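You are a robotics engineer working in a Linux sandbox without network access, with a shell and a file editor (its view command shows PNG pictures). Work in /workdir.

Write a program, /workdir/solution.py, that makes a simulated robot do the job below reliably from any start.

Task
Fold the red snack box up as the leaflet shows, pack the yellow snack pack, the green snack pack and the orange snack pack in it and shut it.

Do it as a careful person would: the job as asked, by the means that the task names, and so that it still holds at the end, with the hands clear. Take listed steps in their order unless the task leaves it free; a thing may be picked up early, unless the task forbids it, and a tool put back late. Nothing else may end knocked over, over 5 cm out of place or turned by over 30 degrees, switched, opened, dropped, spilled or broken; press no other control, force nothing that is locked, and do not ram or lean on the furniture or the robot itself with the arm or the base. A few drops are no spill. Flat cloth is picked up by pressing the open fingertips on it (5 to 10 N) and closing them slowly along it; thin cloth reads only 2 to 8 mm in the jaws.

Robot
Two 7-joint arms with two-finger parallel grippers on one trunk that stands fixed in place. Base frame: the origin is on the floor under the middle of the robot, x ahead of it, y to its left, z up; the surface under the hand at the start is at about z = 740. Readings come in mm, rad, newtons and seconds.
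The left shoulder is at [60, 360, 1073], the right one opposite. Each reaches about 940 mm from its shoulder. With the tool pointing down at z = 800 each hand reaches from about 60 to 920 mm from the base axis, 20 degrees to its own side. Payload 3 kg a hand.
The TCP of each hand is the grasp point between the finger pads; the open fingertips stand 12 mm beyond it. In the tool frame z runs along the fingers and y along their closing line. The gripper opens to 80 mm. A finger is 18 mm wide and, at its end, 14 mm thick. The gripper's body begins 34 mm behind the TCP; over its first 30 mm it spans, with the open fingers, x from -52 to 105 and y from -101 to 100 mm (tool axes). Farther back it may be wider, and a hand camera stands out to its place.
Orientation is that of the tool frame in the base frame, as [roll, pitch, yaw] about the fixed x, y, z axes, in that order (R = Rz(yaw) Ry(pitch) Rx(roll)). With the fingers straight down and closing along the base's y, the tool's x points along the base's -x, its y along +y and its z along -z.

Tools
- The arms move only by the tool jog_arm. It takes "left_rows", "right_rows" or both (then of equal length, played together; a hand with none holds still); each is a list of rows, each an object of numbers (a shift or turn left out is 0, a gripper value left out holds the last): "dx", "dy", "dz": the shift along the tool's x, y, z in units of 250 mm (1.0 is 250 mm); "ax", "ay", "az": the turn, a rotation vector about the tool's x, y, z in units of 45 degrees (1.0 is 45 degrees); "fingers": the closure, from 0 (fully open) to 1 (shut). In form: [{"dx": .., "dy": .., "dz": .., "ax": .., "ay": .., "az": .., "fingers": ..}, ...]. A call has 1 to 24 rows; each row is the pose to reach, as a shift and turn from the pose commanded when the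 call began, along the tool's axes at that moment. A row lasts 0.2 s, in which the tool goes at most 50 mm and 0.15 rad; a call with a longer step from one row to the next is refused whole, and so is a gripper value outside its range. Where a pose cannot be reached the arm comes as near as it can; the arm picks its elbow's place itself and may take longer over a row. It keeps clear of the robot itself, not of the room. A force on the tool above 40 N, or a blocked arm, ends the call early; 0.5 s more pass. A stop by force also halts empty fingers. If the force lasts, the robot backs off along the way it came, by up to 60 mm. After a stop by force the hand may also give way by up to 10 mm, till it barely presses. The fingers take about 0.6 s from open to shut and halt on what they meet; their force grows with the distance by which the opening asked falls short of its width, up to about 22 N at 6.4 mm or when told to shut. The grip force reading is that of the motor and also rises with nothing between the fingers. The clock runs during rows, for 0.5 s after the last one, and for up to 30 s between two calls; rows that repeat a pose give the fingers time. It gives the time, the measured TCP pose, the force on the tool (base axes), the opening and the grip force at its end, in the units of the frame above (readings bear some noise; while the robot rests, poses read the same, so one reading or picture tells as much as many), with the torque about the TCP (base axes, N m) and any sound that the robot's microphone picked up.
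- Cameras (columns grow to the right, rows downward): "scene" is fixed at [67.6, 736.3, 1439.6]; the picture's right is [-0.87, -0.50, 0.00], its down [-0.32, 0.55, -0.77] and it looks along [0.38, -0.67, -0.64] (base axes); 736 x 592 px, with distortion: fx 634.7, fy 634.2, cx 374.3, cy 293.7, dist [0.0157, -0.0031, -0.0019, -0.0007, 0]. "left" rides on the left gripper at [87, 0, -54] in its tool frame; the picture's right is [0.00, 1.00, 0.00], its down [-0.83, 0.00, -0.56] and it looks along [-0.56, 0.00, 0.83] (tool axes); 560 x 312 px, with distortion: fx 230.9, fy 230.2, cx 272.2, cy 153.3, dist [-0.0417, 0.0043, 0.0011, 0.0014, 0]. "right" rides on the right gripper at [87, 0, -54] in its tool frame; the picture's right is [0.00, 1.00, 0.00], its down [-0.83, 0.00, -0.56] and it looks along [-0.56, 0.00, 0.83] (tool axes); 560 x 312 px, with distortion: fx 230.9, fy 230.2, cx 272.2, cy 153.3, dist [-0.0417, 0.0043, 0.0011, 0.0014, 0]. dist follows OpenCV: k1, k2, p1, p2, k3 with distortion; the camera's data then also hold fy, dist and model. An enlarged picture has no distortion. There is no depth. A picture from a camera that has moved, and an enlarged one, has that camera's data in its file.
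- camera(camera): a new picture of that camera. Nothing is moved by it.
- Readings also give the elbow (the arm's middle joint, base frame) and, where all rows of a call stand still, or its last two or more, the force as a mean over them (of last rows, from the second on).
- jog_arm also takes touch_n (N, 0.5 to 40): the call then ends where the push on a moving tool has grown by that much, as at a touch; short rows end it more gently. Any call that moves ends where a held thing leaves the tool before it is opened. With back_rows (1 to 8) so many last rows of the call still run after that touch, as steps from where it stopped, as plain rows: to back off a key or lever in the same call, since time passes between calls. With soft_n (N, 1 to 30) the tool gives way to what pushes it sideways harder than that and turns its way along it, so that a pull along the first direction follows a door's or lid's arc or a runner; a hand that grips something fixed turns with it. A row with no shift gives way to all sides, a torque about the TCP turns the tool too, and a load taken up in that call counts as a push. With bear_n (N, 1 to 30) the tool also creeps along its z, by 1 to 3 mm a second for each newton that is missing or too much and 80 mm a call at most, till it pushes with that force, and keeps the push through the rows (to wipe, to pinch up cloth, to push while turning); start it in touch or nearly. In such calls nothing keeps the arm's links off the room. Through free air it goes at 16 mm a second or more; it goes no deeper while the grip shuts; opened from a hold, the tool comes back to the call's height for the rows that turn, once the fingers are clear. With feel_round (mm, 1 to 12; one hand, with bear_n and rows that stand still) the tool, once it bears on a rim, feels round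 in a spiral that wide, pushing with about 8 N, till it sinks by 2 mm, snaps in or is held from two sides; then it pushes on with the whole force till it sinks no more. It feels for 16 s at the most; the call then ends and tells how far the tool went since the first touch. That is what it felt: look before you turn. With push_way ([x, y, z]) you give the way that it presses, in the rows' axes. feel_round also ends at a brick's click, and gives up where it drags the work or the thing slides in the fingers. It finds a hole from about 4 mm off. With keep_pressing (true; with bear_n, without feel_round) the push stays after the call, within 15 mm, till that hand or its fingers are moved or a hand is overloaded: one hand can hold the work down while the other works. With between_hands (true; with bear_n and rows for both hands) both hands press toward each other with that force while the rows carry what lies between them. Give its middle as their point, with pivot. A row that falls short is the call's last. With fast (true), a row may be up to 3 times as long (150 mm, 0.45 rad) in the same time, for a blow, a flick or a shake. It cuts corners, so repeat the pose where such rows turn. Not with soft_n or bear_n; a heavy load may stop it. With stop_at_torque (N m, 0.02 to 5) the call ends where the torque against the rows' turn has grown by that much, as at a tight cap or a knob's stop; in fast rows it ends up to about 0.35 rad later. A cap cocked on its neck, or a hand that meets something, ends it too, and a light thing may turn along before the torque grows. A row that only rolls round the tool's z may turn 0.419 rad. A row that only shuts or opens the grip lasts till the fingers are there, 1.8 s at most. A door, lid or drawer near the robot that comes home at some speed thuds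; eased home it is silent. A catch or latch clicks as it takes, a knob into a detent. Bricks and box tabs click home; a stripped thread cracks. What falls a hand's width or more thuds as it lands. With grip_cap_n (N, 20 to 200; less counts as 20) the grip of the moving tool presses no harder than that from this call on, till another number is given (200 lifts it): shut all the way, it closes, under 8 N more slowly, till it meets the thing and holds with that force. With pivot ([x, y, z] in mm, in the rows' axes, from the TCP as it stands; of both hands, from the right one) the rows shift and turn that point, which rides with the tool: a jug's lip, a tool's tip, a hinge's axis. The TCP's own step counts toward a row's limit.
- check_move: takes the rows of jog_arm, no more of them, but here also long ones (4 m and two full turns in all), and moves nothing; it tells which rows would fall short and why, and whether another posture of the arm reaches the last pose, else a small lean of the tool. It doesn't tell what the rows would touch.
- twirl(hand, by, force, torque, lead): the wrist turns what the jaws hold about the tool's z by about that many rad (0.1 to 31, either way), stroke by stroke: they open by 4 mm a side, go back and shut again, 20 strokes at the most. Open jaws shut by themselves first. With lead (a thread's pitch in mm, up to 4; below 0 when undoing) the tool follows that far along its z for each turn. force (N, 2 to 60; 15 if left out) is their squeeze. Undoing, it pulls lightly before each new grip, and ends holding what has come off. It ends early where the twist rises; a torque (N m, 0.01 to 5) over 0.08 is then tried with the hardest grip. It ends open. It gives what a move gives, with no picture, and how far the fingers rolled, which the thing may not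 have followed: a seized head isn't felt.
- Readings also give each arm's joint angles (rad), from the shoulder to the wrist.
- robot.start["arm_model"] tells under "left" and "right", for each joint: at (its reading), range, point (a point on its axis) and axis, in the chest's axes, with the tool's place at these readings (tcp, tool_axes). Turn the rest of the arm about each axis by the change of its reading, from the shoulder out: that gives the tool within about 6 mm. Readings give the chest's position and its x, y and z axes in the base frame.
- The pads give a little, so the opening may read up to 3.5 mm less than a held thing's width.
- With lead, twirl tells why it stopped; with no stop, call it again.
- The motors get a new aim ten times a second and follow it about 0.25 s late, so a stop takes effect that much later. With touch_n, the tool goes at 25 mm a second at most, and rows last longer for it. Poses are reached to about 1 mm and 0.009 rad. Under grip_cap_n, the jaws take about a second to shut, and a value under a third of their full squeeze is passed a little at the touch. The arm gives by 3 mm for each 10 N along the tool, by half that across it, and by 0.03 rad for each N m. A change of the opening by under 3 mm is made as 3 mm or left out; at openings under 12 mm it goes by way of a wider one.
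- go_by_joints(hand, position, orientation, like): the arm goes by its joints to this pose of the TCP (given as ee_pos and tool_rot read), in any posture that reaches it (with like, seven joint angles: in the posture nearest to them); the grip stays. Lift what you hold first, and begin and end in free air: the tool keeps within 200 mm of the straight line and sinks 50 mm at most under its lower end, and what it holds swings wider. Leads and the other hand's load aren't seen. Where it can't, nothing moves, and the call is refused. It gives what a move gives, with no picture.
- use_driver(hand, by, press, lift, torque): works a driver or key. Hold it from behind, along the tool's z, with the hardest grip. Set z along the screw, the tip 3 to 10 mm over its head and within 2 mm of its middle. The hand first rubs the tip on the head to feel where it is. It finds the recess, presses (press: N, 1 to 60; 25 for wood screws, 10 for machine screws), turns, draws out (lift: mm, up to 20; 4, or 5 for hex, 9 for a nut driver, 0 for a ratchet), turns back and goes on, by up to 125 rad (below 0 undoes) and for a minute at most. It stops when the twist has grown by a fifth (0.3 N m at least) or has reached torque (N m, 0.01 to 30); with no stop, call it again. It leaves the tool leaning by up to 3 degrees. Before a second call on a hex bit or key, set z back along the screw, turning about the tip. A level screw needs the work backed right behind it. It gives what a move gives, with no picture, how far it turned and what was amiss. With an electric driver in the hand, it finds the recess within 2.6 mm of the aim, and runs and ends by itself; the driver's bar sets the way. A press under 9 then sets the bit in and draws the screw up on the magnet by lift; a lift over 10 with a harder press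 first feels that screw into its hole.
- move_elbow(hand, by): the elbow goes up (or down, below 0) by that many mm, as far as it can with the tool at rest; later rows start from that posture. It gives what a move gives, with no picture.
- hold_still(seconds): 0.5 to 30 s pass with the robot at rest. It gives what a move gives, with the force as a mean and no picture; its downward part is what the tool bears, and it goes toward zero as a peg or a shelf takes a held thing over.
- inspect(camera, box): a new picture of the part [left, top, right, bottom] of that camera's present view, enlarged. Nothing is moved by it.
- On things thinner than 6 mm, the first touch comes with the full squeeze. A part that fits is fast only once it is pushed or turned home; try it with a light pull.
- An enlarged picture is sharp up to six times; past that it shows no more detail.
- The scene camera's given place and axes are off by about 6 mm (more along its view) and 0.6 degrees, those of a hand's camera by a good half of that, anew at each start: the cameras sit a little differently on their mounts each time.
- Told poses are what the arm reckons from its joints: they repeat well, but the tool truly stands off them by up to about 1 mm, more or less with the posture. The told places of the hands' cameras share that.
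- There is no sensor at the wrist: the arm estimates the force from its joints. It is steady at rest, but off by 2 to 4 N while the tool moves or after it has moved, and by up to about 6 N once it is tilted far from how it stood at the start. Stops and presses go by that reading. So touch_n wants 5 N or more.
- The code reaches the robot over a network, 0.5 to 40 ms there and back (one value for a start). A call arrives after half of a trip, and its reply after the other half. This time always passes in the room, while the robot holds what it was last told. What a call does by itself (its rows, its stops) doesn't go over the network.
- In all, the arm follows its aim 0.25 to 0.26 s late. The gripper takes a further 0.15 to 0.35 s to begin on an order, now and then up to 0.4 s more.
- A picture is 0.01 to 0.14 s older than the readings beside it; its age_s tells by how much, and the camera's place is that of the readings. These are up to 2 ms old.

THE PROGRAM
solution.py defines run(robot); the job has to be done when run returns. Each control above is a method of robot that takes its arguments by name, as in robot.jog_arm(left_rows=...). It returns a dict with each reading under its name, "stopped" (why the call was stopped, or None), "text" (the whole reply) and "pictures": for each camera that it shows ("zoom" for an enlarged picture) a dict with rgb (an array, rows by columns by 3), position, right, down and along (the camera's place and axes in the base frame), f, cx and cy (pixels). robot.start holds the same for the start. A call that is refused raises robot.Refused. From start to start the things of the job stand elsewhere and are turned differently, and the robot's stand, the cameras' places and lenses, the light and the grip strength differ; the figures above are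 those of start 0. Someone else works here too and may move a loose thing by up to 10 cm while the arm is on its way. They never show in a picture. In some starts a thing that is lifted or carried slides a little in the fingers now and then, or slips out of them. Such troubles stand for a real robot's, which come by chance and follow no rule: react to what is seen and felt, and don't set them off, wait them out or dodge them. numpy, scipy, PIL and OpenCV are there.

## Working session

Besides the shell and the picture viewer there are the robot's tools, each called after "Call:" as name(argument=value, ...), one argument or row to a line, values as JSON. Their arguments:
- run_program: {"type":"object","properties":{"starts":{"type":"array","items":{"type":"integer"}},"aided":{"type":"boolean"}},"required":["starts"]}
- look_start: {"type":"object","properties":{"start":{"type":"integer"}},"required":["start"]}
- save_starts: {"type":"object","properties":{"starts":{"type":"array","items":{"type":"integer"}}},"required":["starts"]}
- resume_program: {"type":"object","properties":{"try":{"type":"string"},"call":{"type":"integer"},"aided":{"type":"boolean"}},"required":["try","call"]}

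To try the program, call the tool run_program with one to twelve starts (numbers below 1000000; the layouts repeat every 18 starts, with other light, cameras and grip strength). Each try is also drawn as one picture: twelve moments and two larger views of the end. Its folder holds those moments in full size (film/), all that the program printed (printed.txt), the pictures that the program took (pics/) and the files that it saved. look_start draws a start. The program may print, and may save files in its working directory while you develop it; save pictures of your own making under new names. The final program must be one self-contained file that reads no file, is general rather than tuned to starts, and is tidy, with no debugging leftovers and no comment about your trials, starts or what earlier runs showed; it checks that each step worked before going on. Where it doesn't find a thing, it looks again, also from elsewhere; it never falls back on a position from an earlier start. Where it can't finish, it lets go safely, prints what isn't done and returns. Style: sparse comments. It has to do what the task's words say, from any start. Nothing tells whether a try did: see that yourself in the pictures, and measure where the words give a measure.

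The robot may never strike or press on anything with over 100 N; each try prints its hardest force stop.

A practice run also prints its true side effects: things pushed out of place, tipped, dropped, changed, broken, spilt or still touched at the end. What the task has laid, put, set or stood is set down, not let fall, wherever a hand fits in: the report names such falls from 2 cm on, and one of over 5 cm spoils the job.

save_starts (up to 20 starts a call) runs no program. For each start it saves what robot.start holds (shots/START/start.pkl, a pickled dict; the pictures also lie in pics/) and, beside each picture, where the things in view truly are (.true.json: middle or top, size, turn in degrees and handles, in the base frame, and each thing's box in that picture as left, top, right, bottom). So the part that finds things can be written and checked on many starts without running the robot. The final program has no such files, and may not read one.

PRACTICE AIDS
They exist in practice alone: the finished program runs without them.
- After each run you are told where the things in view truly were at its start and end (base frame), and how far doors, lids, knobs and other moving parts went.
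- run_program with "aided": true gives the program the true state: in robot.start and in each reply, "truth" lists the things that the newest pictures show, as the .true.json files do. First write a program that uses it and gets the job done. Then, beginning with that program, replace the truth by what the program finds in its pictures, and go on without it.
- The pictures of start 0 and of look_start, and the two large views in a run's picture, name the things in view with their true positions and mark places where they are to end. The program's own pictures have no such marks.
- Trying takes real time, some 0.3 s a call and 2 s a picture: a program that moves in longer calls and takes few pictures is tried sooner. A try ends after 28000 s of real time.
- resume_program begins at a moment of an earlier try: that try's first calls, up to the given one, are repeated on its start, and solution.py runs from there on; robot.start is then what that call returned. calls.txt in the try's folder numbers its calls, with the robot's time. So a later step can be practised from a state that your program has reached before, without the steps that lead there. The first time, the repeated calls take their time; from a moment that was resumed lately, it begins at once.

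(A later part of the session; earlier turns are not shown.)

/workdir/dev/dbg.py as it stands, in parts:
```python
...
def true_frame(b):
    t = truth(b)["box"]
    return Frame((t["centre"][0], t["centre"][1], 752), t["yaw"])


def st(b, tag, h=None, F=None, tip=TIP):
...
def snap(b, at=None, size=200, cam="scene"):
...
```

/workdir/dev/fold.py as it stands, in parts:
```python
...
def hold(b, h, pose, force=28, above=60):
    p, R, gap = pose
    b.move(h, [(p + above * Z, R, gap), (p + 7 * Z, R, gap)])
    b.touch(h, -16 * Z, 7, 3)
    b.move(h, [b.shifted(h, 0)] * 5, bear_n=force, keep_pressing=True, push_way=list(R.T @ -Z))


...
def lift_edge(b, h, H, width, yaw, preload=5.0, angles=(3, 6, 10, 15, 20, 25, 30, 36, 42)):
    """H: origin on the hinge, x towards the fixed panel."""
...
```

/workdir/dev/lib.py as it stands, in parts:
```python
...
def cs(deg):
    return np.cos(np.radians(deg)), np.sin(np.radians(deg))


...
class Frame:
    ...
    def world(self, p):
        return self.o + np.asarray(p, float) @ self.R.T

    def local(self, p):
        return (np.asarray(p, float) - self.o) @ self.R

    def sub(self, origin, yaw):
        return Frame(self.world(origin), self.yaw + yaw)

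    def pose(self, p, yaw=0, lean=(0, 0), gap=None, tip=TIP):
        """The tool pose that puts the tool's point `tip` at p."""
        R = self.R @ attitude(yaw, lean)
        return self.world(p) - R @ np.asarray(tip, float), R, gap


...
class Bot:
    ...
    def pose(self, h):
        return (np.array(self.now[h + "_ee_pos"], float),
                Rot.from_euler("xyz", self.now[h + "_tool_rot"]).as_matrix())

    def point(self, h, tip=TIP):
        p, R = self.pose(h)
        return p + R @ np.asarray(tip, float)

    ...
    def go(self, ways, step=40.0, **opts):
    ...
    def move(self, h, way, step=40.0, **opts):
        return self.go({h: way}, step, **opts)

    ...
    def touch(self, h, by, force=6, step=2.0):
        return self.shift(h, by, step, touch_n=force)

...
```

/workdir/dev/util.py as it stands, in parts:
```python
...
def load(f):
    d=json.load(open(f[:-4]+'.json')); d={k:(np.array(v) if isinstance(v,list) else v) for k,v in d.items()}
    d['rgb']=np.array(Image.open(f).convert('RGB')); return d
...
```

```bash
cd /workdir/dev; ls -la; cat lib.py; cat dbg.py; cat fold.py; cat e3.py; cat build.sh
```

```text
total 56
drwxr-xr-x 2 agent agent 4096 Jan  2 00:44 .
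drwxr-xr-x 8 agent agent 4096 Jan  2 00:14 ..
-rwxr-xr-x 1 agent agent   93 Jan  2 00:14 build.sh
-rw-r--r-- 1 agent agent 2631 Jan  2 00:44 dbg.py
-rw-r--r-- 1 agent agent  988 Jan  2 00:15 e1.py
-rw-r--r-- 1 agent agent 1582 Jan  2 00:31 e2.py
-rw-r--r-- 1 agent agent  199 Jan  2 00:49 e3.py
-rw-r--r-- 1 agent agent 4296 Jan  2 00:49 fold.py
-rw-r--r-- 1 agent agent 4710 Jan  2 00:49 lib.py
-rw-r--r-- 1 agent agent  873 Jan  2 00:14 mont.py
-rw-r--r-- 1 agent agent 1642 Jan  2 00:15 util.py
import numpy as np
import cv2
from scipy.spatial.transform import Rotation as Rot

np.set_printoptions(precision=1, suppress=True, linewidth=200)
X, Y, Z = np.eye(3)
DOWN = np.diag([-1.0, 1.0, -1.0])
HANDS = ("left", "right")
MID_YAW = {"left": -80.0, "right": 80.0}
TIP = np.array([0.0, 0.0, 12.0])


def vec(*a):
    return np.array(a, float)


def turn(axis, deg):
    axis = np.asarray(axis, float)
    return Rot.from_rotvec(axis / np.linalg.norm(axis) * np.radians(deg)).as_matrix()


def cs(deg):
    return np.cos(np.radians(deg)), np.sin(np.radians(deg))


def wrap(deg, mid=0.0, period=360.0):
    return (deg - mid + period / 2) % period - period / 2 + mid


def attitude(yaw, lean=(0, 0)):
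    """Fingers down, turned by yaw, the wrist leaning by `lean` degrees towards x and y."""
    return Rot.from_rotvec(np.radians([-lean[1], lean[0], 0])).as_matrix() @ turn(Z, yaw) @ DOWN


def yaw_lean(R, hand):
    up = -R[:, 2]
    s = np.hypot(up[0], up[1])
    lean = up[:2] / max(s, 1e-9) * np.degrees(np.arctan2(s, up[2]))
    M = Rot.from_rotvec(np.radians([lean[1], -lean[0], 0])).as_matrix() @ R @ DOWN
    return vec(wrap(np.degrees(np.arctan2(M[1, 0], M[0, 0])), MID_YAW[hand]), *lean)


class Frame:
    """A level frame in the room."""

    def __init__(self, origin, yaw):
        self.o, self.yaw, self.R = np.array(origin, float), float(yaw), turn(Z, yaw)

    def world(self, p):
        return self.o + np.asarray(p, float) @ self.R.T

    def local(self, p):
        return (np.asarray(p, float) - self.o) @ self.R

    def sub(self, origin, yaw):
        return Frame(self.world(origin), self.yaw + yaw)

    def pose(self, p, yaw=0, lean=(0, 0), gap=None, tip=TIP):
        """The tool pose that puts the tool's point `tip` at p."""
        R = self.R @ attitude(yaw, lean)
        return self.world(p) - R @ np.asarray(tip, float), R, gap


ROOM = Frame((0, 0, 0), 0)


class Bot:
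    def __init__(self, robot):
        self.robot = robot
        self.now = dict(robot.start)
        self.cmd = {h: self.pose(h) for h in HANDS}

    def pose(self, h):
        return (np.array(self.now[h + "_ee_pos"], float),
                Rot.from_euler("xyz", self.now[h + "_tool_rot"]).as_matrix())

    def point(self, h, tip=TIP):
        p, R = self.pose(h)
        return p + R @ np.asarray(tip, float)

    def force(self, h):
        return np.array(self.now[h + "_ft_force"], float)

    def sync(self, h):
        self.cmd[h] = self.pose(h)

    def rows(self, h, poses):
        p0, R0 = self.cmd[h]
        out = []
        for p, R, gap in poses:
            shift = R0.T @ (p - p0) / 250
            spin = Rot.from_matrix(R0.T @ R).as_rotvec() / (np.pi / 4)
            row = dict(zip(("dx", "dy", "dz", "ax", "ay", "az"), map(float, (*shift, *spin))))
            if gap is not None:
                row["fingers"] = float(np.clip(1 - gap / 80, 0, 1))
            out.append(row)
        return out

    def path(self, h, way, step):
        p0, R0 = self.cmd[h]
        a0 = yaw_lean(R0, h)
        out = []
        for p, R, gap in way:
            a = yaw_lean(R, h)
            n = int(max(1, np.ceil(np.linalg.norm(p - p0) / step), np.ceil(np.linalg.norm(a - a0) / 7.5)))
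            for k in np.arange(1, n + 1) / n:
                ak = a0 + (a - a0) * k
                out.append((p0 + (p - p0) * k, attitude(ak[0], ak[1:]), gap))
            p0, a0 = p, a
        return out

    def go(self, ways, step=40.0, **opts):
        paths = {h: self.path(h, w, step) for h, w in ways.items()}
        n = max(len(v) for v in paths.values())
        paths = {h: v + [v[-1]] * (n - len(v)) for h, v in paths.items()}
        for i in range(0, n, 24):
            part = {h: v[i:i + 24] for h, v in paths.items()}
            self.now.update(self.robot.jog_arm(**{h + "_rows": self.rows(h, v) for h, v in part.items()}, **opts))
            self.trace(part, opts)
            for h, v in part.items():
                self.cmd[h] = v[-1][:2]
            trouble = self.now["stopped"] or ("out of reach" if "out of reach" in self.now["text"] else None)
            if trouble:
                for h in paths:
                    self.sync(h)
                return trouble
        return None

    def move(self, h, way, step=40.0, **opts):
        return self.go({h: way}, step, **opts)

    def shifted(self, h, by, gap=None):
        return self.cmd[h][0] + np.asarray(by, float), self.cmd[h][1], gap

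    def shift(self, h, by, step=40.0, gap=None, **opts):
        return self.move(h, [self.shifted(h, by, gap)], step, **opts)

    def touch(self, h, by, force=6, step=2.0):
        return self.shift(h, by, step, touch_n=force)

    def trace(self, part, opts):
        pass

SHORT = {"left side": "nS", "right side": "fS", "left front ear": "nFE", "right front ear": "fFE", "left back ear": "nBE", "right back ear": "fBE",
         "front wall": "FW", "wall top": "WT", "inner wall": "IW", "back wall": "BW", "lid": "LID", "left lid wing": "nW", "right lid wing": "fW", "lid flap": "FL"}


def _trace(self, part, opts):
    self.ncall = getattr(self, "ncall", 0) + 1
    t = self.now["text"]
    head = t[:t.find("t: ")].strip() if not t.startswith("t: ") else ""
    tail = [l for l in t.split("\n") if not l.startswith(("t:", "left_", "right_", "chest", "left joints", "right joints"))]
    msg = " ".join(l for l in tail if not l.startswith("stops so far"))
    if "bear_n" in opts and not self.now["stopped"]: msg = ""
    if msg and not ("touch_n" in opts and "as much as was asked" in msg and len(msg) < 175):
        print("   ! t=%.1f" % self.now["t"], msg[:260])
    for h, v in part.items():
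        e = self.pose(h)[0] - v[-1][0]
        if not self.now["stopped"] and np.linalg.norm(e) > 11:
            print("   ! t=%.1f" % self.now["t"], h, "off by", e, "F", self.force(h))
Bot.trace = _trace


def truth(b):
    T = b.__dict__.setdefault("T", {})
    b.fresh = set()
    for t in b.now.get("truth") or []:
        n = t["name"].replace("red snack box ", "").replace("order box ", "").replace("red snack ", "").replace(" snack pack", "")
        T[n] = t; b.fresh.add(n)
    return T


def true_frame(b):
    t = truth(b)["box"]
    return Frame((t["centre"][0], t["centre"][1], 752), t["yaw"])


def st(b, tag, h=None, F=None, tip=TIP):
    T = truth(b)
    s = "%s t=%.0f" % (tag, b.now["t"])
    if h:
        s += " %s F%s" % ((F or ROOM).local(b.point(h, tip)), b.force(h))
    if "box" in T:
        s += " box %d,%d,%d y%d t%d" % (*T["box"]["centre"], T["box"]["yaw"], T["box"]["tilt"])
    s += " " + " ".join("%s=%.0f" % (SHORT[n], T[n]["now"]) for n in SHORT if n in b.fresh and abs(T[n]["now"]) > 1.5)
    print(s)


def snap(b, at=None, size=200, cam="scene"):
    if at is None:
        b.now.update(b.robot.camera(camera=cam))
        return b.now["pictures"][cam]
    if not hasattr(b, "scene"):
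        b.scene = b.robot.start.get("pictures", {}).get("scene") or snap(b)
    c = b.scene
    d = np.asarray(at, float) - c["position"]
    z = d @ c["along"]
    u, v = c["cx"] + c["f"] * (d @ c["right"]) / z, c["cy"] + c["f"] * (d @ c["down"]) / z
    r = c["f"] * size / z
    box = [max(0, u - r), max(0, v - 0.8 * r), min(736, u + r), min(592, v + 0.8 * r)]
    b.now.update(b.robot.inspect(camera="scene", box=[int(x) for x in box]))
    return b.now["pictures"]["zoom"]

OUTER = (0, 14, 12)


def hold(b, h, pose, force=28, above=60):
    p, R, gap = pose
    b.move(h, [(p + above * Z, R, gap), (p + 7 * Z, R, gap)])
    b.touch(h, -16 * Z, 7, 3)
    b.move(h, [b.shifted(h, 0)] * 5, bear_n=force, keep_pressing=True, push_way=list(R.T @ -Z))


def release(b, h, by=(0, 0, 70)):
    b.move(h, [b.shifted(h, 12 * Z), b.shifted(h, by)])
    b.sync(h)


def drag(b, h, F, G):
    p, R, gap = F.pose((0, 0, 3), 0, gap=80)
    b.move(h, [(p + 60 * Z, R, gap), (p + 7 * Z, R, gap)])
    b.touch(h, -16 * Z, 7, 3)
    z = F.local(b.point(h))[2]
    b.move(h, [F.pose((0, 0, z - 3)), G.pose((0, 0, z - 3))], 10)
    b.shift(h, 60 * Z)


def lift_edge(b, h, H, width, yaw, preload=5.0, angles=(3, 6, 10, 15, 20, 25, 30, 36, 42)):
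    """H: origin on the hinge, x towards the fixed panel."""
    tip = vec(0, 14 * np.sign(attitude(yaw)[0, 1]), 12)
    at = lambda x, z: H.pose((x, 0, z), yaw, (0, 0), 0, tip)
    b.move(h, [at(-width - 8, 70), at(-width - 8, 6)])
    b.touch(h, -12 * Z)
    z0 = H.local(b.point(h, tip))[2]
    r = width - preload
    b.move(h, [at(-width - 6, z0 + 0.3), at(-r, z0 + 0.1)], 2.5); st(b, "in z0=%.1f" % z0, h, H, tip)
    b.move(h, [at(-(r - a / 15) * cs(a)[0], z0 + (r - a / 15) * cs(a)[1]) for a in angles]); st(b, "up", h, H, tip)
    b.move(h, [b.shifted(h, H.R @ vec(-25, 0, -4)), b.shifted(h, H.R @ vec(-25, 0, 40))], 15); st(b, "free")


def overfold(b, h, H, width, yaw, top, lean=(-20, 0), gap=40):
    def at(a):
        c, s = cs(a)
        r = width - np.interp(a, (10, 70, 110), (0, 2, 9))
        drop = np.interp(a, (10, 25, 70, 110), (6, 10, 8, 0))
        return H.pose((-r * c - 1.5 * s, 0, max(3.5, 1.5 + r * s - 1.5 * c - drop)), yaw, lean, gap, (-9, 0, 10))
    p, R, _ = at(15)
    b.move(h, [(p + H.R @ vec(-12, 0, 60), R, gap), (p + H.R @ vec(-12, 0, 2), R, gap)])
    b.move(h, [at(a) for a in np.arange(15, 91, 7.5)], 7); st(b, "90", h, H)
    b.move(h, [at(a) for a in np.linspace(97, top, 8)], 7); st(b, "top", h, H)
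    b.move(h, [at(a) for a in np.linspace(top, 60, 6)], 12)
    b.shift(h, H.R @ vec(-10, 0, 60)); st(b, "rest")


def fold_sides(b):
    F = true_frame(b)
    b.move("left", [F.pose((45, 0, 100), -180, (20, 0), 80)])
    hold(b, "left", F.pose((45, 0, 5), -180, (20, 0), 80))
    lift_edge(b, "right", true_frame(b).sub((-86.5, -15, 0), 0), 48.5, 90)
    overfold(b, "right", true_frame(b).sub((-86.5, -15, 0), 0), 48.5, 0, 150)
    release(b, "left")
    F = true_frame(b)
    b.go({"left": [F.pose((150, 30, 100), -180, (20, 0), 0), F.pose((150, 30, 100), -90)], "right": [F.pose((-35, 0, 100), 0, (-15, 0), 80)]})
    hold(b, "right", F.pose((-35, 0, 4.5), 0, (-15, 0), 80))
    lift_edge(b, "left", true_frame(b).sub((86.5, 15, 0), 180), 48.5, 90)
    overfold(b, "left", true_frame(b).sub((86.5, 15, 0), 180), 48.5, 0, 150)
    release(b, "right")


def fold_ear(b, h, F, su, sv, yaw, side=78, top=150):
    """su, sv: the corner's signs."""
    c, s = cs(side)
    up, inward = vec(su * c, 0, s), vec(-su * s, 0, c)

    def at(a, gap, height=22, r=38):
        p = vec(su * 86.5, sv * 88.4, 1.5) + height * up + r * (sv * cs(a)[0] * Y + cs(a)[1] * inward)
        return F.pose(p, yaw + su * sv * a, (su * (90 - side), 0), gap)
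    b.move(h, [at(0, 34, 80), at(0, 34)], 25)
    b.move(h, [at(0, 5)])
    b.move(h, [at(a, 5) for a in np.linspace(0, 90, 13)]); st(b, "ear 90 T%s" % b.now[h + "_ft_torque"], h, F)
    b.move(h, [at(a, 5) for a in np.linspace(97, top, 9)]); st(b, "ear top", h, F)
    b.move(h, [at(a, 5) for a in np.linspace(top, 80, 11)])
    b.move(h, [at(80, 24)])
    b.move(h, [at(80, 24, 85)]); st(b, "ear rest")


def fold_ears(b):
    F = true_frame(b)
    b.go({"left": [F.pose((0, 230, 120), -90, gap=80)], "right": [F.pose((-100, -130, 100), 90, gap=34)]})
    hold(b, "left", F.pose((0, 180, 3), -90, gap=80), 15)
    fold_ear(b, "right", true_frame(b), -1, -1, 90)
    fold_ear(b, "right", true_frame(b), 1, -1, 90)
    release(b, "left")
    F = true_frame(b)
    b.go({"right": [F.pose((0, -150, 100), 90, gap=80)], "left": [F.pose((-100, 130, 100), -90, gap=34)]})
    hold(b, "right", F.pose((0, -170, 3), 90, (0, -15), gap=80), 15)
    fold_ear(b, "left", true_frame(b), -1, 1, -90)
    fold_ear(b, "left", true_frame(b), 1, 1, -90)
    release(b, "right")

def run(robot):
    b = Bot(robot)
    G = true_frame(b)
    fold_ears(b)
    b.go({"right": [G.pose((0, -300, 150), 0)], "left": [G.pose((-100, 400, 250), 0)]})
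    snap(b, G.o, 200); st(b, "end")
#!/bin/bash
cd /workdir/dev; cat "$@" > ../solution.py; python3 -m py_compile ../solution.py
```

```bash
cd /workdir; ls; ls runs; cat dev/util.py dev/mont.py; cat runs/016_start4/calls.txt | cut -c1-200; tail -30 runs/016_start4/printed.txt
```

```text
__pycache__
dev
pics
runs
shots
solution.py
start0
002_start4
003_start4
004_start4
005_start4
006_start4
007_start4
008_start4
009_start4
010_start4
011_start4
012_start4
013_start4
014_start0
014_start2
014_start5
015_start4
016_start4
import json,glob,numpy as np,cv2
from PIL import Image
def load(f):
    d=json.load(open(f[:-4]+'.json')); d={k:(np.array(v) if isinstance(v,list) else v) for k,v in d.items()}
    d['rgb']=np.array(Image.open(f).convert('RGB')); return d
def project(c,P):
    d=np.asarray(P,float)-c['position']; z=d@c['along']; x=d@c['right']/z; y=d@c['down']/z
    if c.get('dist') is not None:
        k1,k2,p1,p2,k3=c['dist']; r2=x*x+y*y; k=1+r2*(k1+r2*(k2+r2*k3))
        x,y=x*k+2*p1*x*y+p2*(r2+2*x*x), y*k+p1*(r2+2*y*y)+2*p2*x*y
    return np.stack([c['cx']+c['f']*x,c['cy']+c.get('fy',c['f'])*y],-1)
def plane(c,o,a,b,ar,br,s):
    A,B=np.meshgrid(np.arange(ar[0],ar[1],s),np.arange(br[0],br[1],s))
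    P=np.asarray(o)+A[...,None]*np.asarray(a)+B[...,None]*np.asarray(b)
    uv=project(c,P).astype(np.float32)
    return cv2.remap(c['rgb'],uv[...,0],uv[...,1],cv2.INTER_CUBIC)
def grid(im,ar,br,s,step=10):
    im=im.copy(); ov=im.copy()
    for a in range(int(np.ceil(ar[0]/step))*step,int(ar[1]),step):
        x=int(round((a-ar[0])/s)); cv2.line(ov,(x,0),(x,im.shape[0]),(0,255,255) if a%(5*step)==0 else (255,255,255),1)
    for a in range(int(np.ceil(br[0]/step))*step,int(br[1]),step):
        x=int(round((a-br[0])/s)); cv2.line(ov,(0,x),(im.shape[1],x),(0,255,255) if a%(5*step)==0 else (255,255,255),1)
    im=cv2.addWeighted(im,0.72,ov,0.28,0)
    for a in range(int(np.ceil(ar[0]/step/5))*step*5,int(ar[1]),step*5): cv2.putText(im,str(a),(int((a-ar[0])/s)+2,12),0,0.45,(0,255,255),1)
    for a in range(int(np.ceil(br[0]/step/5))*step*5,int(br[1]),step*5): cv2.putText(im,str(a),(2,int((a-br[0])/s)-2),0,0.45,(0,255,255),1)
    return im
import sys,glob
from PIL import Image, ImageDraw
# mont.py run first last cols width [glob]
run=sorted(glob.glob('/workdir/runs/%s*'%sys.argv[1]))[-1]
a,b=int(sys.argv[2]),int(sys.argv[3]); cols=int(sys.argv[4]); w=int(sys.argv[5])
pat=sys.argv[6] if len(sys.argv)>6 else '*'
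fs=[f for f in sorted(glob.glob(run+'/pics/*_%s.png'%pat)) if a<=int(f.split('/')[-1].split('_')[0])<=b]
ims=[Image.open(f) for f in fs]
ims=[i.resize((w,int(i.size[1]*w/i.size[0])),Image.LANCZOS) for i in ims]
rows=[ims[i:i+cols] for i in range(0,len(ims),cols)]
H=sum(max(i.size[1] for i in r) for r in rows)
W=Image.new('RGB',(w*min(cols,len(ims)),H)); y=0;k=0
for r in rows:
    for j,i in enumerate(r):
        W.paste(i,(j*w,y)); ImageDraw.Draw(W).text((j*w+3,y+3),fs[k].split('/')[-1],fill=(255,255,0)); k+=1
    y+=max(i.size[1] for i in r)
W.save('/tmp/m.png'); print(run,len(fs),W.size)
1 3.1 s jog_arm
2 4.7 s jog_arm
3 6.1 s jog_arm
4 8.0 s jog_arm
5 8.9 s jog_arm
6 9.0 s inspect
7 14.3 s jog_arm
8 15.1 s jog_arm
9 16.2 s jog_arm
10 17.7 s jog_arm
11 19.2 s jog_arm
12 21.5 s jog_arm
13 23.2 s jog_arm
14 24.9 s jog_arm
15 27.3 s jog_arm
16 28.8 s jog_arm
17 32.3 s jog_arm
18 35.2 s jog_arm
19 37.4 s jog_arm
20 40.1 s jog_arm
21 41.0 s jog_arm
22 42.1 s jog_arm
23 45.9 s jog_arm
24 47.0 s jog_arm
25 48.5 s jog_arm
26 50.0 s jog_arm
27 51.3 s jog_arm
28 52.8 s jog_arm
29 54.5 s jog_arm
30 56.9 s jog_arm
31 58.4 s jog_arm
32 61.9 s jog_arm
33 64.8 s jog_arm
34 67.0 s jog_arm
35 69.7 s jog_arm
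36 71.4 s jog_arm
37 72.5 s jog_arm
38 76.4 s jog_arm
39 77.8 s jog_arm
40 79.4 s jog_arm
41 80.9 s jog_arm
42 82.4 s jog_arm
43 83.7 s jog_arm
44 86.9 s jog_arm
45 89.2 s jog_arm
46 90.4 s jog_arm
47 92.3 s jog_arm
48 94.0 s jog_arm
49 97.5 s jog_arm
50 99.3 s jog_arm
51 102.5 s jog_arm
52 105.4 s jog_arm
53 106.9 s jog_arm
54 108.7 s jog_arm
55 109.6 s jog_arm
56 110.7 s jog_arm
57 113.5 s jog_arm
58 115.8 s jog_arm
59 117.0 s jog_arm
60 118.5 s jog_arm
61 120.7 s jog_arm
62 121.8 s jog_arm
63 124.9 s jog_arm
64 127.3 s jog_arm
65 129.5 s jog_arm
66 130.8 s jog_arm
67 131.7 s jog_arm
68 135.2 s jog_arm
69 137.0 s jog_arm
70 140.1 s jog_arm
71 143.2 s jog_arm
72 144.8 s jog_arm
73 146.3 s jog_arm
74 147.2 s jog_arm
75 148.4 s jog_arm
76 151.5 s jog_arm
77 151.5 s camera
78 151.5 s inspect
ear 90 T[0.25, -0.37, 0.02] t=87 [-53.3 -87.9  31.7] F[-2.3 -1.  -1.1] box 461,81,754 y-2 t0 nS=76 nFE=89 nBE=-3 fBE=-4
ear top t=89 [-71.4 -55.8  28.3] F[ 2.5 -0.2  0.5] box 461,81,753 y-2 t0 nS=70 nFE=144 nBE=-3 fBE=-4
   ! t=90.4 stopped in row 5 (right hand): the held thing left the tool; the commanded pose is now the measured one
ear rest t=94 box 461,82,753 y-2 t0 nS=71 nFE=74 nBE=-3 fBE=-4
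ear 90 T[0.13, 0.08, -0.1] t=102 [ 54.4 -88.2  30.8] F[ 2.6 -1.4  1.6] box 461,81,753 y-2 t0 fS=76 fFE=89 fBE=-4
ear top t=105 [ 72.8 -54.9  27.2] F[-0.4  0.2  2.7] box 461,81,753 y-2 t0 fS=69 fFE=145 nBE=-3 fBE=-4
   ! t=106.9 stopped in row 6 (right hand): the held thing left the tool; the commanded pose is now the measured one
ear rest t=110 box 461,81,754 y-2 t0 fS=71 fFE=77 nBE=-3 fBE=-4
ear 90 T[0.02, -0.35, 0.0] t=125 [-52.8  88.3  30.6] F[-2.6  0.5 -1.3] box 461,82,754 y-2 t0 nS=75 nFE=74 fFE=77 nBE=88
ear top t=127 [-71.2  54.9  26.4] F[-0.6 -0.2 -1.2] box 461,82,754 y-2 t0 nS=68 fS=71 nFE=74 fFE=77 nBE=143
   ! t=129.5 stopped in row 8 (left hand): the held thing left the tool; the commanded pose is now the measured one
ear rest t=132 box 461,82,754 y-2 t0 nS=70 nFE=74 fFE=77 nBE=74
ear 90 T[-0.02, -0.22, -0.12] t=140 [54.  88.4 31.3] F[-0.9 -0.1 -2.6] box 461,82,754 y-2 t0 fS=76 nFE=74 fFE=77 nBE=74 fBE=88
ear top t=143 [72.7 55.3 27.3] F[-2.5 -0.7 -1.1] box 461,82,754 y-2 t0 nS=70 fS=68 nFE=74 fFE=77 nBE=74 fBE=144
   ! t=144.8 stopped in row 7 (left hand): the held thing left the tool; the commanded pose is now the measured one
ear rest t=147 box 460,82,754 y-2 t0 fS=71 nFE=74 fFE=77 nBE=74 fBE=76
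end t=152 box 460,82,754 y-2 t0 nS=70 fS=71 nFE=74 fFE=77
```

```bash
cd /workdir; ls start0/pics runs/016_start4 runs/016_start4/pics; python3 -c "
import json
for t in json.load(open('shots/4/pics/000_scene.true.json')): print(t)
" | cut -c1-420
```

```text
runs/016_start4:
calls.txt
film
film.png
pics
printed.txt
solution.py

runs/016_start4/pics:
101_scene.json
101_scene.png
102_zoom.json
102_zoom.png

start0/pics:
000_left.json
000_left.png
000_right.json
000_right.png
000_scene.json
000_scene.png
time_s
things
```

View /workdir/start0/pics/000_scene.png

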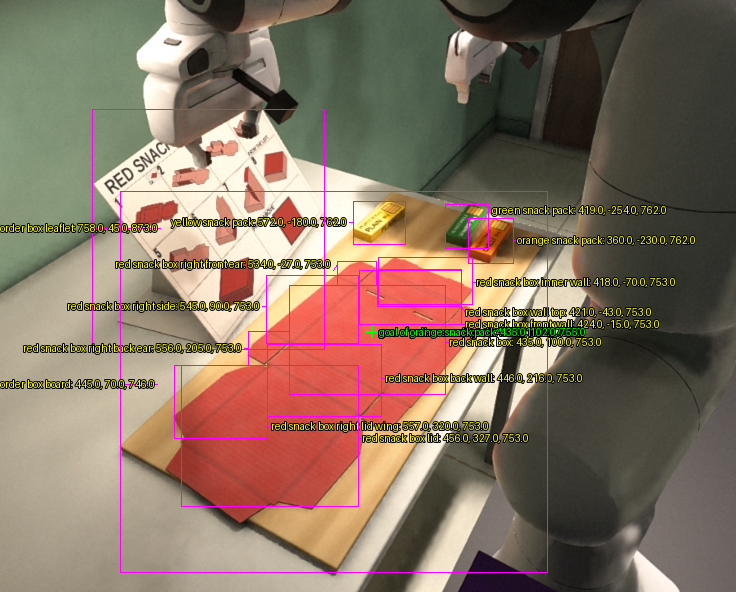

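View /workdir/runs/016_start4/pics/102_zoom.png

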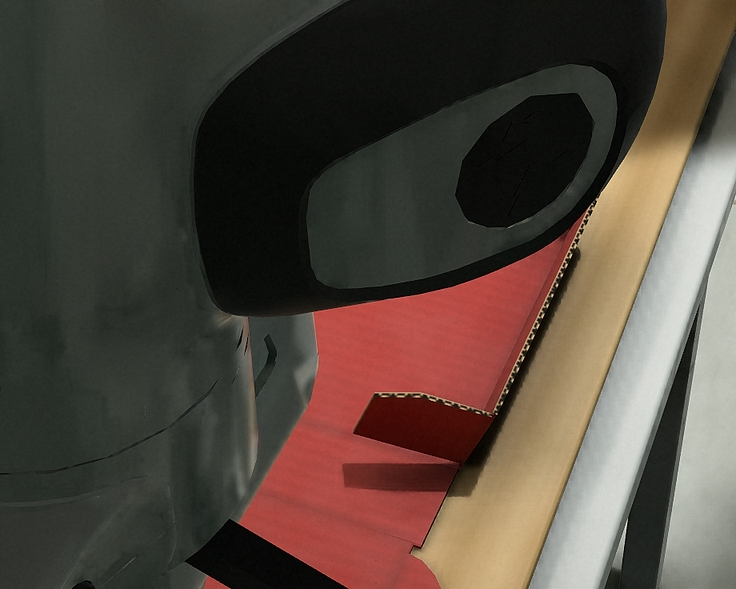

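```bash
cd /workdir; python3 -c "
import json
for t in json.load(open('shots/4/pics/000_scene.true.json'))['things']: print(t)
" | cut -c1-520
```

```text
{'name': 'red snack box', 'centre': [495.0, 63.0, 753.0], 'size': [173.0, 183.0, 3.0], 'yaw': 0.0, 'tilt': 0, 'foot_top_z': [752.0, 755.0], 'box': [266, 276, 407, 376]}
{'name': 'yellow snack pack', 'centre': [547.0, -252.0, 762.0], 'size': [120.0, 42.0, 20.0], 'yaw': 86.0, 'tilt': 0, 'foot_top_z': [752.0, 772.0], 'box': [352, 189, 395, 232]}
{'name': 'red snack box inside', 'top': [495.0, 65.0, 755.0], 'size': [146.0, 146.0], 'yaw': 0.0}
{'name': 'green snack pack', 'centre': [651.0, -264.0, 762.0], 'size': [120.0, 42.0, 20.0], 'yaw': 78.0, 'tilt': 0, 'foot_top_z': [752.0, 772.0], 'box': [303, 177, 353, 218]}
{'name': 'orange snack pack', 'centre': [365.0, -304.0, 762.0], 'size': [120.0, 42.0, 20.0], 'yaw': 155.0, 'tilt': 0, 'foot_top_z': [752.0, 772.0], 'box': [438, 194, 499, 234]}
{'name': 'red snack box left side', 'centre': [384.0, 63.0, 753.0], 'moves': 'turns', 'axis': [0.0, 1.0, 0.0], 'pivot': [408.0, 63.0, 753.0], 'now': 0.0, 'shut_open': [90.0, 0.0], 'box': [371, 299, 434, 383]}
{'name': 'order box board', 'centre': [495.0, 70.0, 746.0], 'size': [760.0, 340.0, 12.0], 'yaw': -90.0, 'tilt': 0, 'foot_top_z': [740.0, 752.0], 'box': [101, 193, 483, 588]}
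{'name': 'red snack box left back ear', 'centre': [384.0, 179.0, 753.0], 'handles': [[394.0, 200.0, 753.0]], 'moves': 'turns', 'axis': [1.0, 0.0, 0.0], 'pivot': [383.0, 152.0, 753.0], 'now': 0.0, 'shut_open': [90.0, 0.0], 'box': [360, 375, 400, 410]}
{'name': 'red snack box left front ear', 'centre': [384.0, -54.0, 753.0], 'handles': [[394.0, -77.0, 753.0]], 'moves': 'turns', 'axis': [-1.0, 0.0, 0.0], 'pivot': [383.0, -25.0, 753.0], 'now': -0.0, 'shut_open': [90.0, 0.0], 'box': [408, 278, 439, 305]}
{'name': 'red snack box inner wall', 'centre': [495.0, -108.0, 753.0], 'handles': [[495.0, -124.0, 753.0]], 'moves': 'turns', 'axis': [-1.0, 0.0, 0.0], 'pivot': [495.0, -84.0, 753.0], 'now': 0.0, 'shut_open': [90.0, 0.0], 'box': [328, 244, 420, 277]}
{'name': 'red snack box back wall', 'centre': [495.0, 180.0, 753.0], 'moves': 'turns', 'axis': [1.0, 0.0, 0.0], 'pivot': [495.0, 155.0, 753.0], 'now': -0.0, 'shut_open': [90.0, 0.0], 'box': [252, 347, 370, 401]}
{'name': 'red snack box front wall', 'centre': [495.0, -53.0, 753.0], 'moves': 'turns', 'axis': [-1.0, 0.0, 0.0], 'pivot': [495.0, -28.0, 753.0], 'now': -0.0, 'shut_open': [90.0, 0.0], 'box': [314, 259, 416, 298]}
{'name': 'red snack box wall top', 'centre': [495.0, -81.0, 753.0], 'moves': 'turns', 'axis': [-1.0, 0.0, 0.0], 'pivot': [495.0, -77.0, 753.0], 'now': -0.0, 'shut_open': [90.0, 0.0], 'box': [326, 258, 414, 280]}
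{'name': 'red snack box right side', 'centre': [606.0, 64.0, 753.0], 'moves': 'turns', 'axis': [0.0, -1.0, 0.0], 'pivot': [581.0, 64.0, 753.0], 'now': 0.0, 'shut_open': [90.0, 0.0], 'box': [240, 271, 313, 346]}
{'name': 'red snack box left lid wing', 'centre': [394.0, 294.0, 753.0], 'handles': [[380.0, 305.0, 753.0]], 'moves': 'turns', 'axis': [0.0, 1.0, 0.0], 'pivot': [413.0, 291.0, 753.0], 'now': 0.0, 'shut_open': [90.0, 0.0], 'box': [309, 402, 371, 500]}
{'name': 'red snack box right back ear', 'centre': [606.0, 179.0, 753.0], 'handles': [[602.0, 200.0, 753.0]], 'moves': 'turns', 'axis': [1.0, 0.0, 0.0], 'pivot': [607.0, 152.0, 753.0], 'now': 0.0, 'shut_open': [90.0, 0.0], 'box': [229, 338, 266, 371]}
```

```bash
cd /workdir/dev; cat > e4.py <<'EOF'

def run(robot):
    b = Bot(robot)
    F = true_frame(b)
    b.go({"left": [F.pose((0, 120, 150), -90, (0, 15), 0)], "right": [F.pose((0, -215, 100), 0, gap=0)]})
    hold(b, "left", F.pose((0, 40, 4.5), -90, (0, 15), 40), above=80)
    snap(b, F.world((0, -100, 20)), 150); st(b, "held", "left", F)
    H = F.sub((0, -91.3, 0), 90)
    lift_edge(b, "right", H, 102.7, -90, preload=4, angles=(2, 4, 7, 10, 14, 18, 22, 26, 30))
    snap(b, F.world((0, -100, 20)), 150); st(b, "lifted")
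    h = "right"
    gap = 38
    C = (0, gap / 2 + 14, 12)
    at = lambda v, z, lean=-25, g=gap: F.pose((0, v, z), 0, (0, lean), g, C)
    b.move(h, [at(-205, 70), at(-200, 32)])
    for way in ([(-185, 36), (-175, 46)], [(-160, 60), (-140, 74)], [(-120, 82), (-100, 84)], [(-80, 80)], [(-60, 70)], [(-46, 60)]):
        b.move(h, [at(*p) for p in way], 7)
        snap(b, cam="right"); st(b, "%s" % (way[-1],), h, F, C)
    snap(b, F.world((0, -100, 20)), 150)
EOF
./build.sh lib.py dbg.py fold.py e4.py
```

```text
(no output)
```

Call:
resume_program(
  try="016_start4",
  call=78,
  aided=true,
)

```text
start 4: the program ran to its end; ended at 180 s after 26 calls; force stops 0; side effects: order is still touched; picture: runs/017_start4/film.png
truly, at the start (base frame, mm): red snack box middle [495.0, 63.0, 753.0], turned 0.0 degrees; yellow snack pack middle [547.0, -252.0, 762.0], turned 86.0 degrees; red snack box inside top [495.0, 65.0, 755.0], turned 0.0 degrees; green snack pack middle [651.0, -264.0, 762.0], turned 78.0 degrees; orange snack pack middle [365.0, -304.0, 762.0], turned 155.0 degrees; red snack box left side middle [384.0, 63.0, 753.0], turned to 0.0 degrees (shut 90.0, open 0.0); order box board middle [495.0, 70.0, 746.0], turned -90.0 degrees; red snack box left back ear middle [384.0, 179.0, 753.0], turned to 0.0 degrees (shut 90.0, open 0.0); red snack box left front ear middle [384.0, -54.0, 753.0], turned to -0.0 degrees (shut 90.0, open 0.0); red snack box inner wall middle [495.0, -108.0, 753.0], turned to 0.0 degrees (shut 90.0, open 0.0); red snack box back wall middle [495.0, 180.0, 753.0], turned to -0.0 degrees (shut 90.0, open 0.0); red snack box front wall middle [495.0, -53.0, 753.0], turned to -0.0 degrees (shut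 90.0, open 0.0); red snack box wall top middle [495.0, -81.0, 753.0], turned to -0.0 degrees (shut 90.0, open 0.0); red snack box right side middle [606.0, 64.0, 753.0], turned to 0.0 degrees (shut 90.0, open 0.0); red snack box left lid wing middle [394.0, 294.0, 753.0], turned to 0.0 degrees (shut 90.0, open 0.0); red snack box right back ear middle [606.0, 179.0, 753.0], turned to 0.0 degrees (shut 90.0, open 0.0)
truly, at the end (base frame, mm): red snack box middle [462.0, 82.0, 753.0], turned -2.0 degrees; red snack box inside top [462.0, 83.0, 755.0], turned -2.0 degrees; green snack pack middle [651.0, -264.0, 762.0], turned 78.0 degrees; orange snack pack middle [365.0, -304.0, 762.0], turned 155.0 degrees; red snack box front wall middle [458.0, -35.0, 754.0], turned to 0.9 degrees (shut 90.0, open 0.0); order box board middle [495.0, 70.0, 746.0], turned -90.0 degrees; red snack box left front ear middle [390.0, -12.0, 786.0], turned to 73.9 degrees (shut 90.0, open 0.0); red snack box back wall middle [466.0, 198.0, 753.0], turned to 0.0 degrees (shut 90.0, open 0.0); red snack box right front ear middle [526.0, -16.0, 786.0], turned to 76.6 degrees (shut 90.0, open 0.0); red snack box wall top middle [457.0, -62.0, 754.0], turned to 0.3 degrees (shut 90.0, open 0.0); red snack box right back ear middle [534.0, 174.0, 785.0], turned to 76.4 degrees (shut 90.0, open 0.0); red snack box left back ear middle [395.0, 180.0, 785.0], turned to 73.9 degrees (shut 90.0, open 0.0); red snack box right side middle [556.0, 78.0, 777.0], turned to 71.1 degrees (shut 90.0, open 0.0); red snack box left side middle [367.0, 85.0, 777.0], turned to 70.2 degrees (shut 90.0, open 0.0); red snack box inner wall middle [456.0, -90.0, 755.0], turned to -0.4 degrees (shut 90.0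, open 0.0); red snack box lid middle [470.0, 309.0, 753.0], turned to -0.0 degrees (shut 90.0, open 0.0)
truly, parts that move: red snack box left side turns from 90 (shut) to 0 (open) degrees: 0 at the start, 0 to 75.5 on the way, 70.2 at the end; red snack box left back ear turns from 90 (shut) to 0 (open) degrees: 0 at the start, -2.9 to 143.2 on the way, 73.9 at the end; red snack box left front ear turns from 90 (shut) to 0 (open) degrees: -0 at the start, -2.9 to 143.6 on the way, 73.9 at the end; red snack box inner wall turns from 90 (shut) to 0 (open) degrees: 0 at the start, -0.4 to 13.9 on the way, -0.4 at the end; red snack box back wall turns from 90 (shut) to 0 (open) degrees: -0 at the start, -3.4 to 0.6 on the way, 0 at the end; red snack box front wall turns from 90 (shut) to 0 (open) degrees: -0 at the start, -2.5 to 15 on the way, 0.9 at the end; red snack box wall top turns from 90 (shut) to 0 (open) degrees: -0 at the start, -0.1 to 15.6 on the way, 0.3 at the end; red snack box right side turns from 90 (shut) to 0 (open) degrees: 0 at the start, 0 to 76.9 on the way, 71.1 at the end
held t=160 [ 0.7 41.5  5. ] F[-7.6 -2.  26.5] box 460,81,753 y-2 t0 nS=70 fS=71 nFE=74 fFE=77 nBE=74 fBE=76
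in z0=0.5 t=164 [-102.5   -0.5    0.4] F[-1.4 -9.9  1. ] box 461,81,753 y-2 t0 nS=70 fS=71 nFE=74 fFE=77 nBE=74 fBE=76
up t=167 [-86.3  -0.6  48.5] F[-0.4 -6.6  0.1] box 461,82,753 y-2 t0 nS=70 fS=71 nFE=74 fFE=77 nBE=74 fBE=76 FW=15 WT=16 IW=14
free t=169 box 461,82,753 y-2 t0 nS=70 fS=71 nFE=74 fFE=77 nBE=74 fBE=76
lifted t=169 box 461,82,753 y-2 t0 nS=70 fS=71 nFE=74 fFE=77 nBE=74 fBE=76
(-175, 46) t=172 [   0.7 -174.6   44.9] F[-1.3  0.   0.1] box 462,82,753 y-2 t0 nS=70 fS=71 nFE=74 fFE=77 nBE=74 fBE=76
(-140, 74) t=174 [   0.7 -139.6   73.7] F[-2.3  1.  -0.1] box 462,82,753 y-2 t0 nS=70 fS=71 nFE=74 fFE=77 nBE=74 fBE=76
(-100, 84) t=176 [  1.6 -99.1  83.1] F[-1.8 -1.5  0.5] box 462,82,753 y-2 t0 nS=70 fS=71 nFE=74 fFE=77 nBE=74 fBE=76
(-80, 80) t=177 [  0.9 -79.4  79.5] F[-0.3 -0.7  0. ] box 462,82,753 y-2 t0 nS=70 fS=71 nFE=74 fFE=77 nBE=74 fBE=76
(-60, 70) t=178 [  1.  -59.5  68.8] F[-0.5 -0.5  0.3] box 462,82,753 y-2 t0 nS=70 fS=71 nFE=74 fFE=77 nBE=74 fBE=76
(-46, 60) t=180 [  0.9 -45.   59. ] F[ 0.4 -1.4  1.5] box 462,82,753 y-2 t0 nS=70 fS=71 nFE=74 fFE=77 nBE=74 fBE=76
```

```bash
cd /workdir/dev
cat > e4.py <<'EOF'

def run(robot):
    b = Bot(robot)
    F = true_frame(b)
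    b.go({"left": [F.pose((0, 120, 150), -90, (0, 15), 0)], "right": [F.pose((0, -215, 100), 0, gap=0)]})
    hold(b, "left", F.pose((0, 40, 4.5), -90, (0, 15), 40), above=80)
    h = "right"
    at = lambda v, z, lean=0, g=0: F.pose((0, v, z), 0, (0, lean), g, (0, g / 2 + 14, 12))
    b.move(h, [at(-202, 70), at(-202, 6)])
    b.touch(h, -12 * Z)
    z0 = F.local(b.point(h))[2]
    b.move(h, [at(-200, z0 + 0.3), at(-190, z0 + 0.1)], 2.5); st(b, "in", h, F)
    b.move(h, [at(-91.3 - (98.7 - a / 10) * cs(a)[0], z0 + (98.7 - a / 10) * cs(a)[1]) for a in (2, 4, 7, 10, 14, 18, 22, 26, 30)])
    snap(b, cam="right"); st(b, "up", h, F)
    b.move(h, [at(-160, 58, -25)], 7)
    snap(b, cam="right"); st(b, "lean", h, F)
    gap = 38
    C = (0, gap / 2 + 14, 12)
    b.move(h, [at(-160, 58, -25)[:2] + (gap,)] * 2)
    snap(b, cam="right"); st(b, "open", h, F, C)
    for way in ([(-125, 74)], [(-100, 80)], [(-80, 78)], [(-60, 70)], [(-46, 60)]):
        b.move(h, [at(*p, -25, gap) for p in way], 7)
        snap(b, cam="right"); st(b, "%s" % (way[-1],), h, F, C)
    snap(b, F.world((0, -100, 20)), 150)
EOF
./build.sh lib.py dbg.py fold.py e4.py
```

```text
(no output)
```

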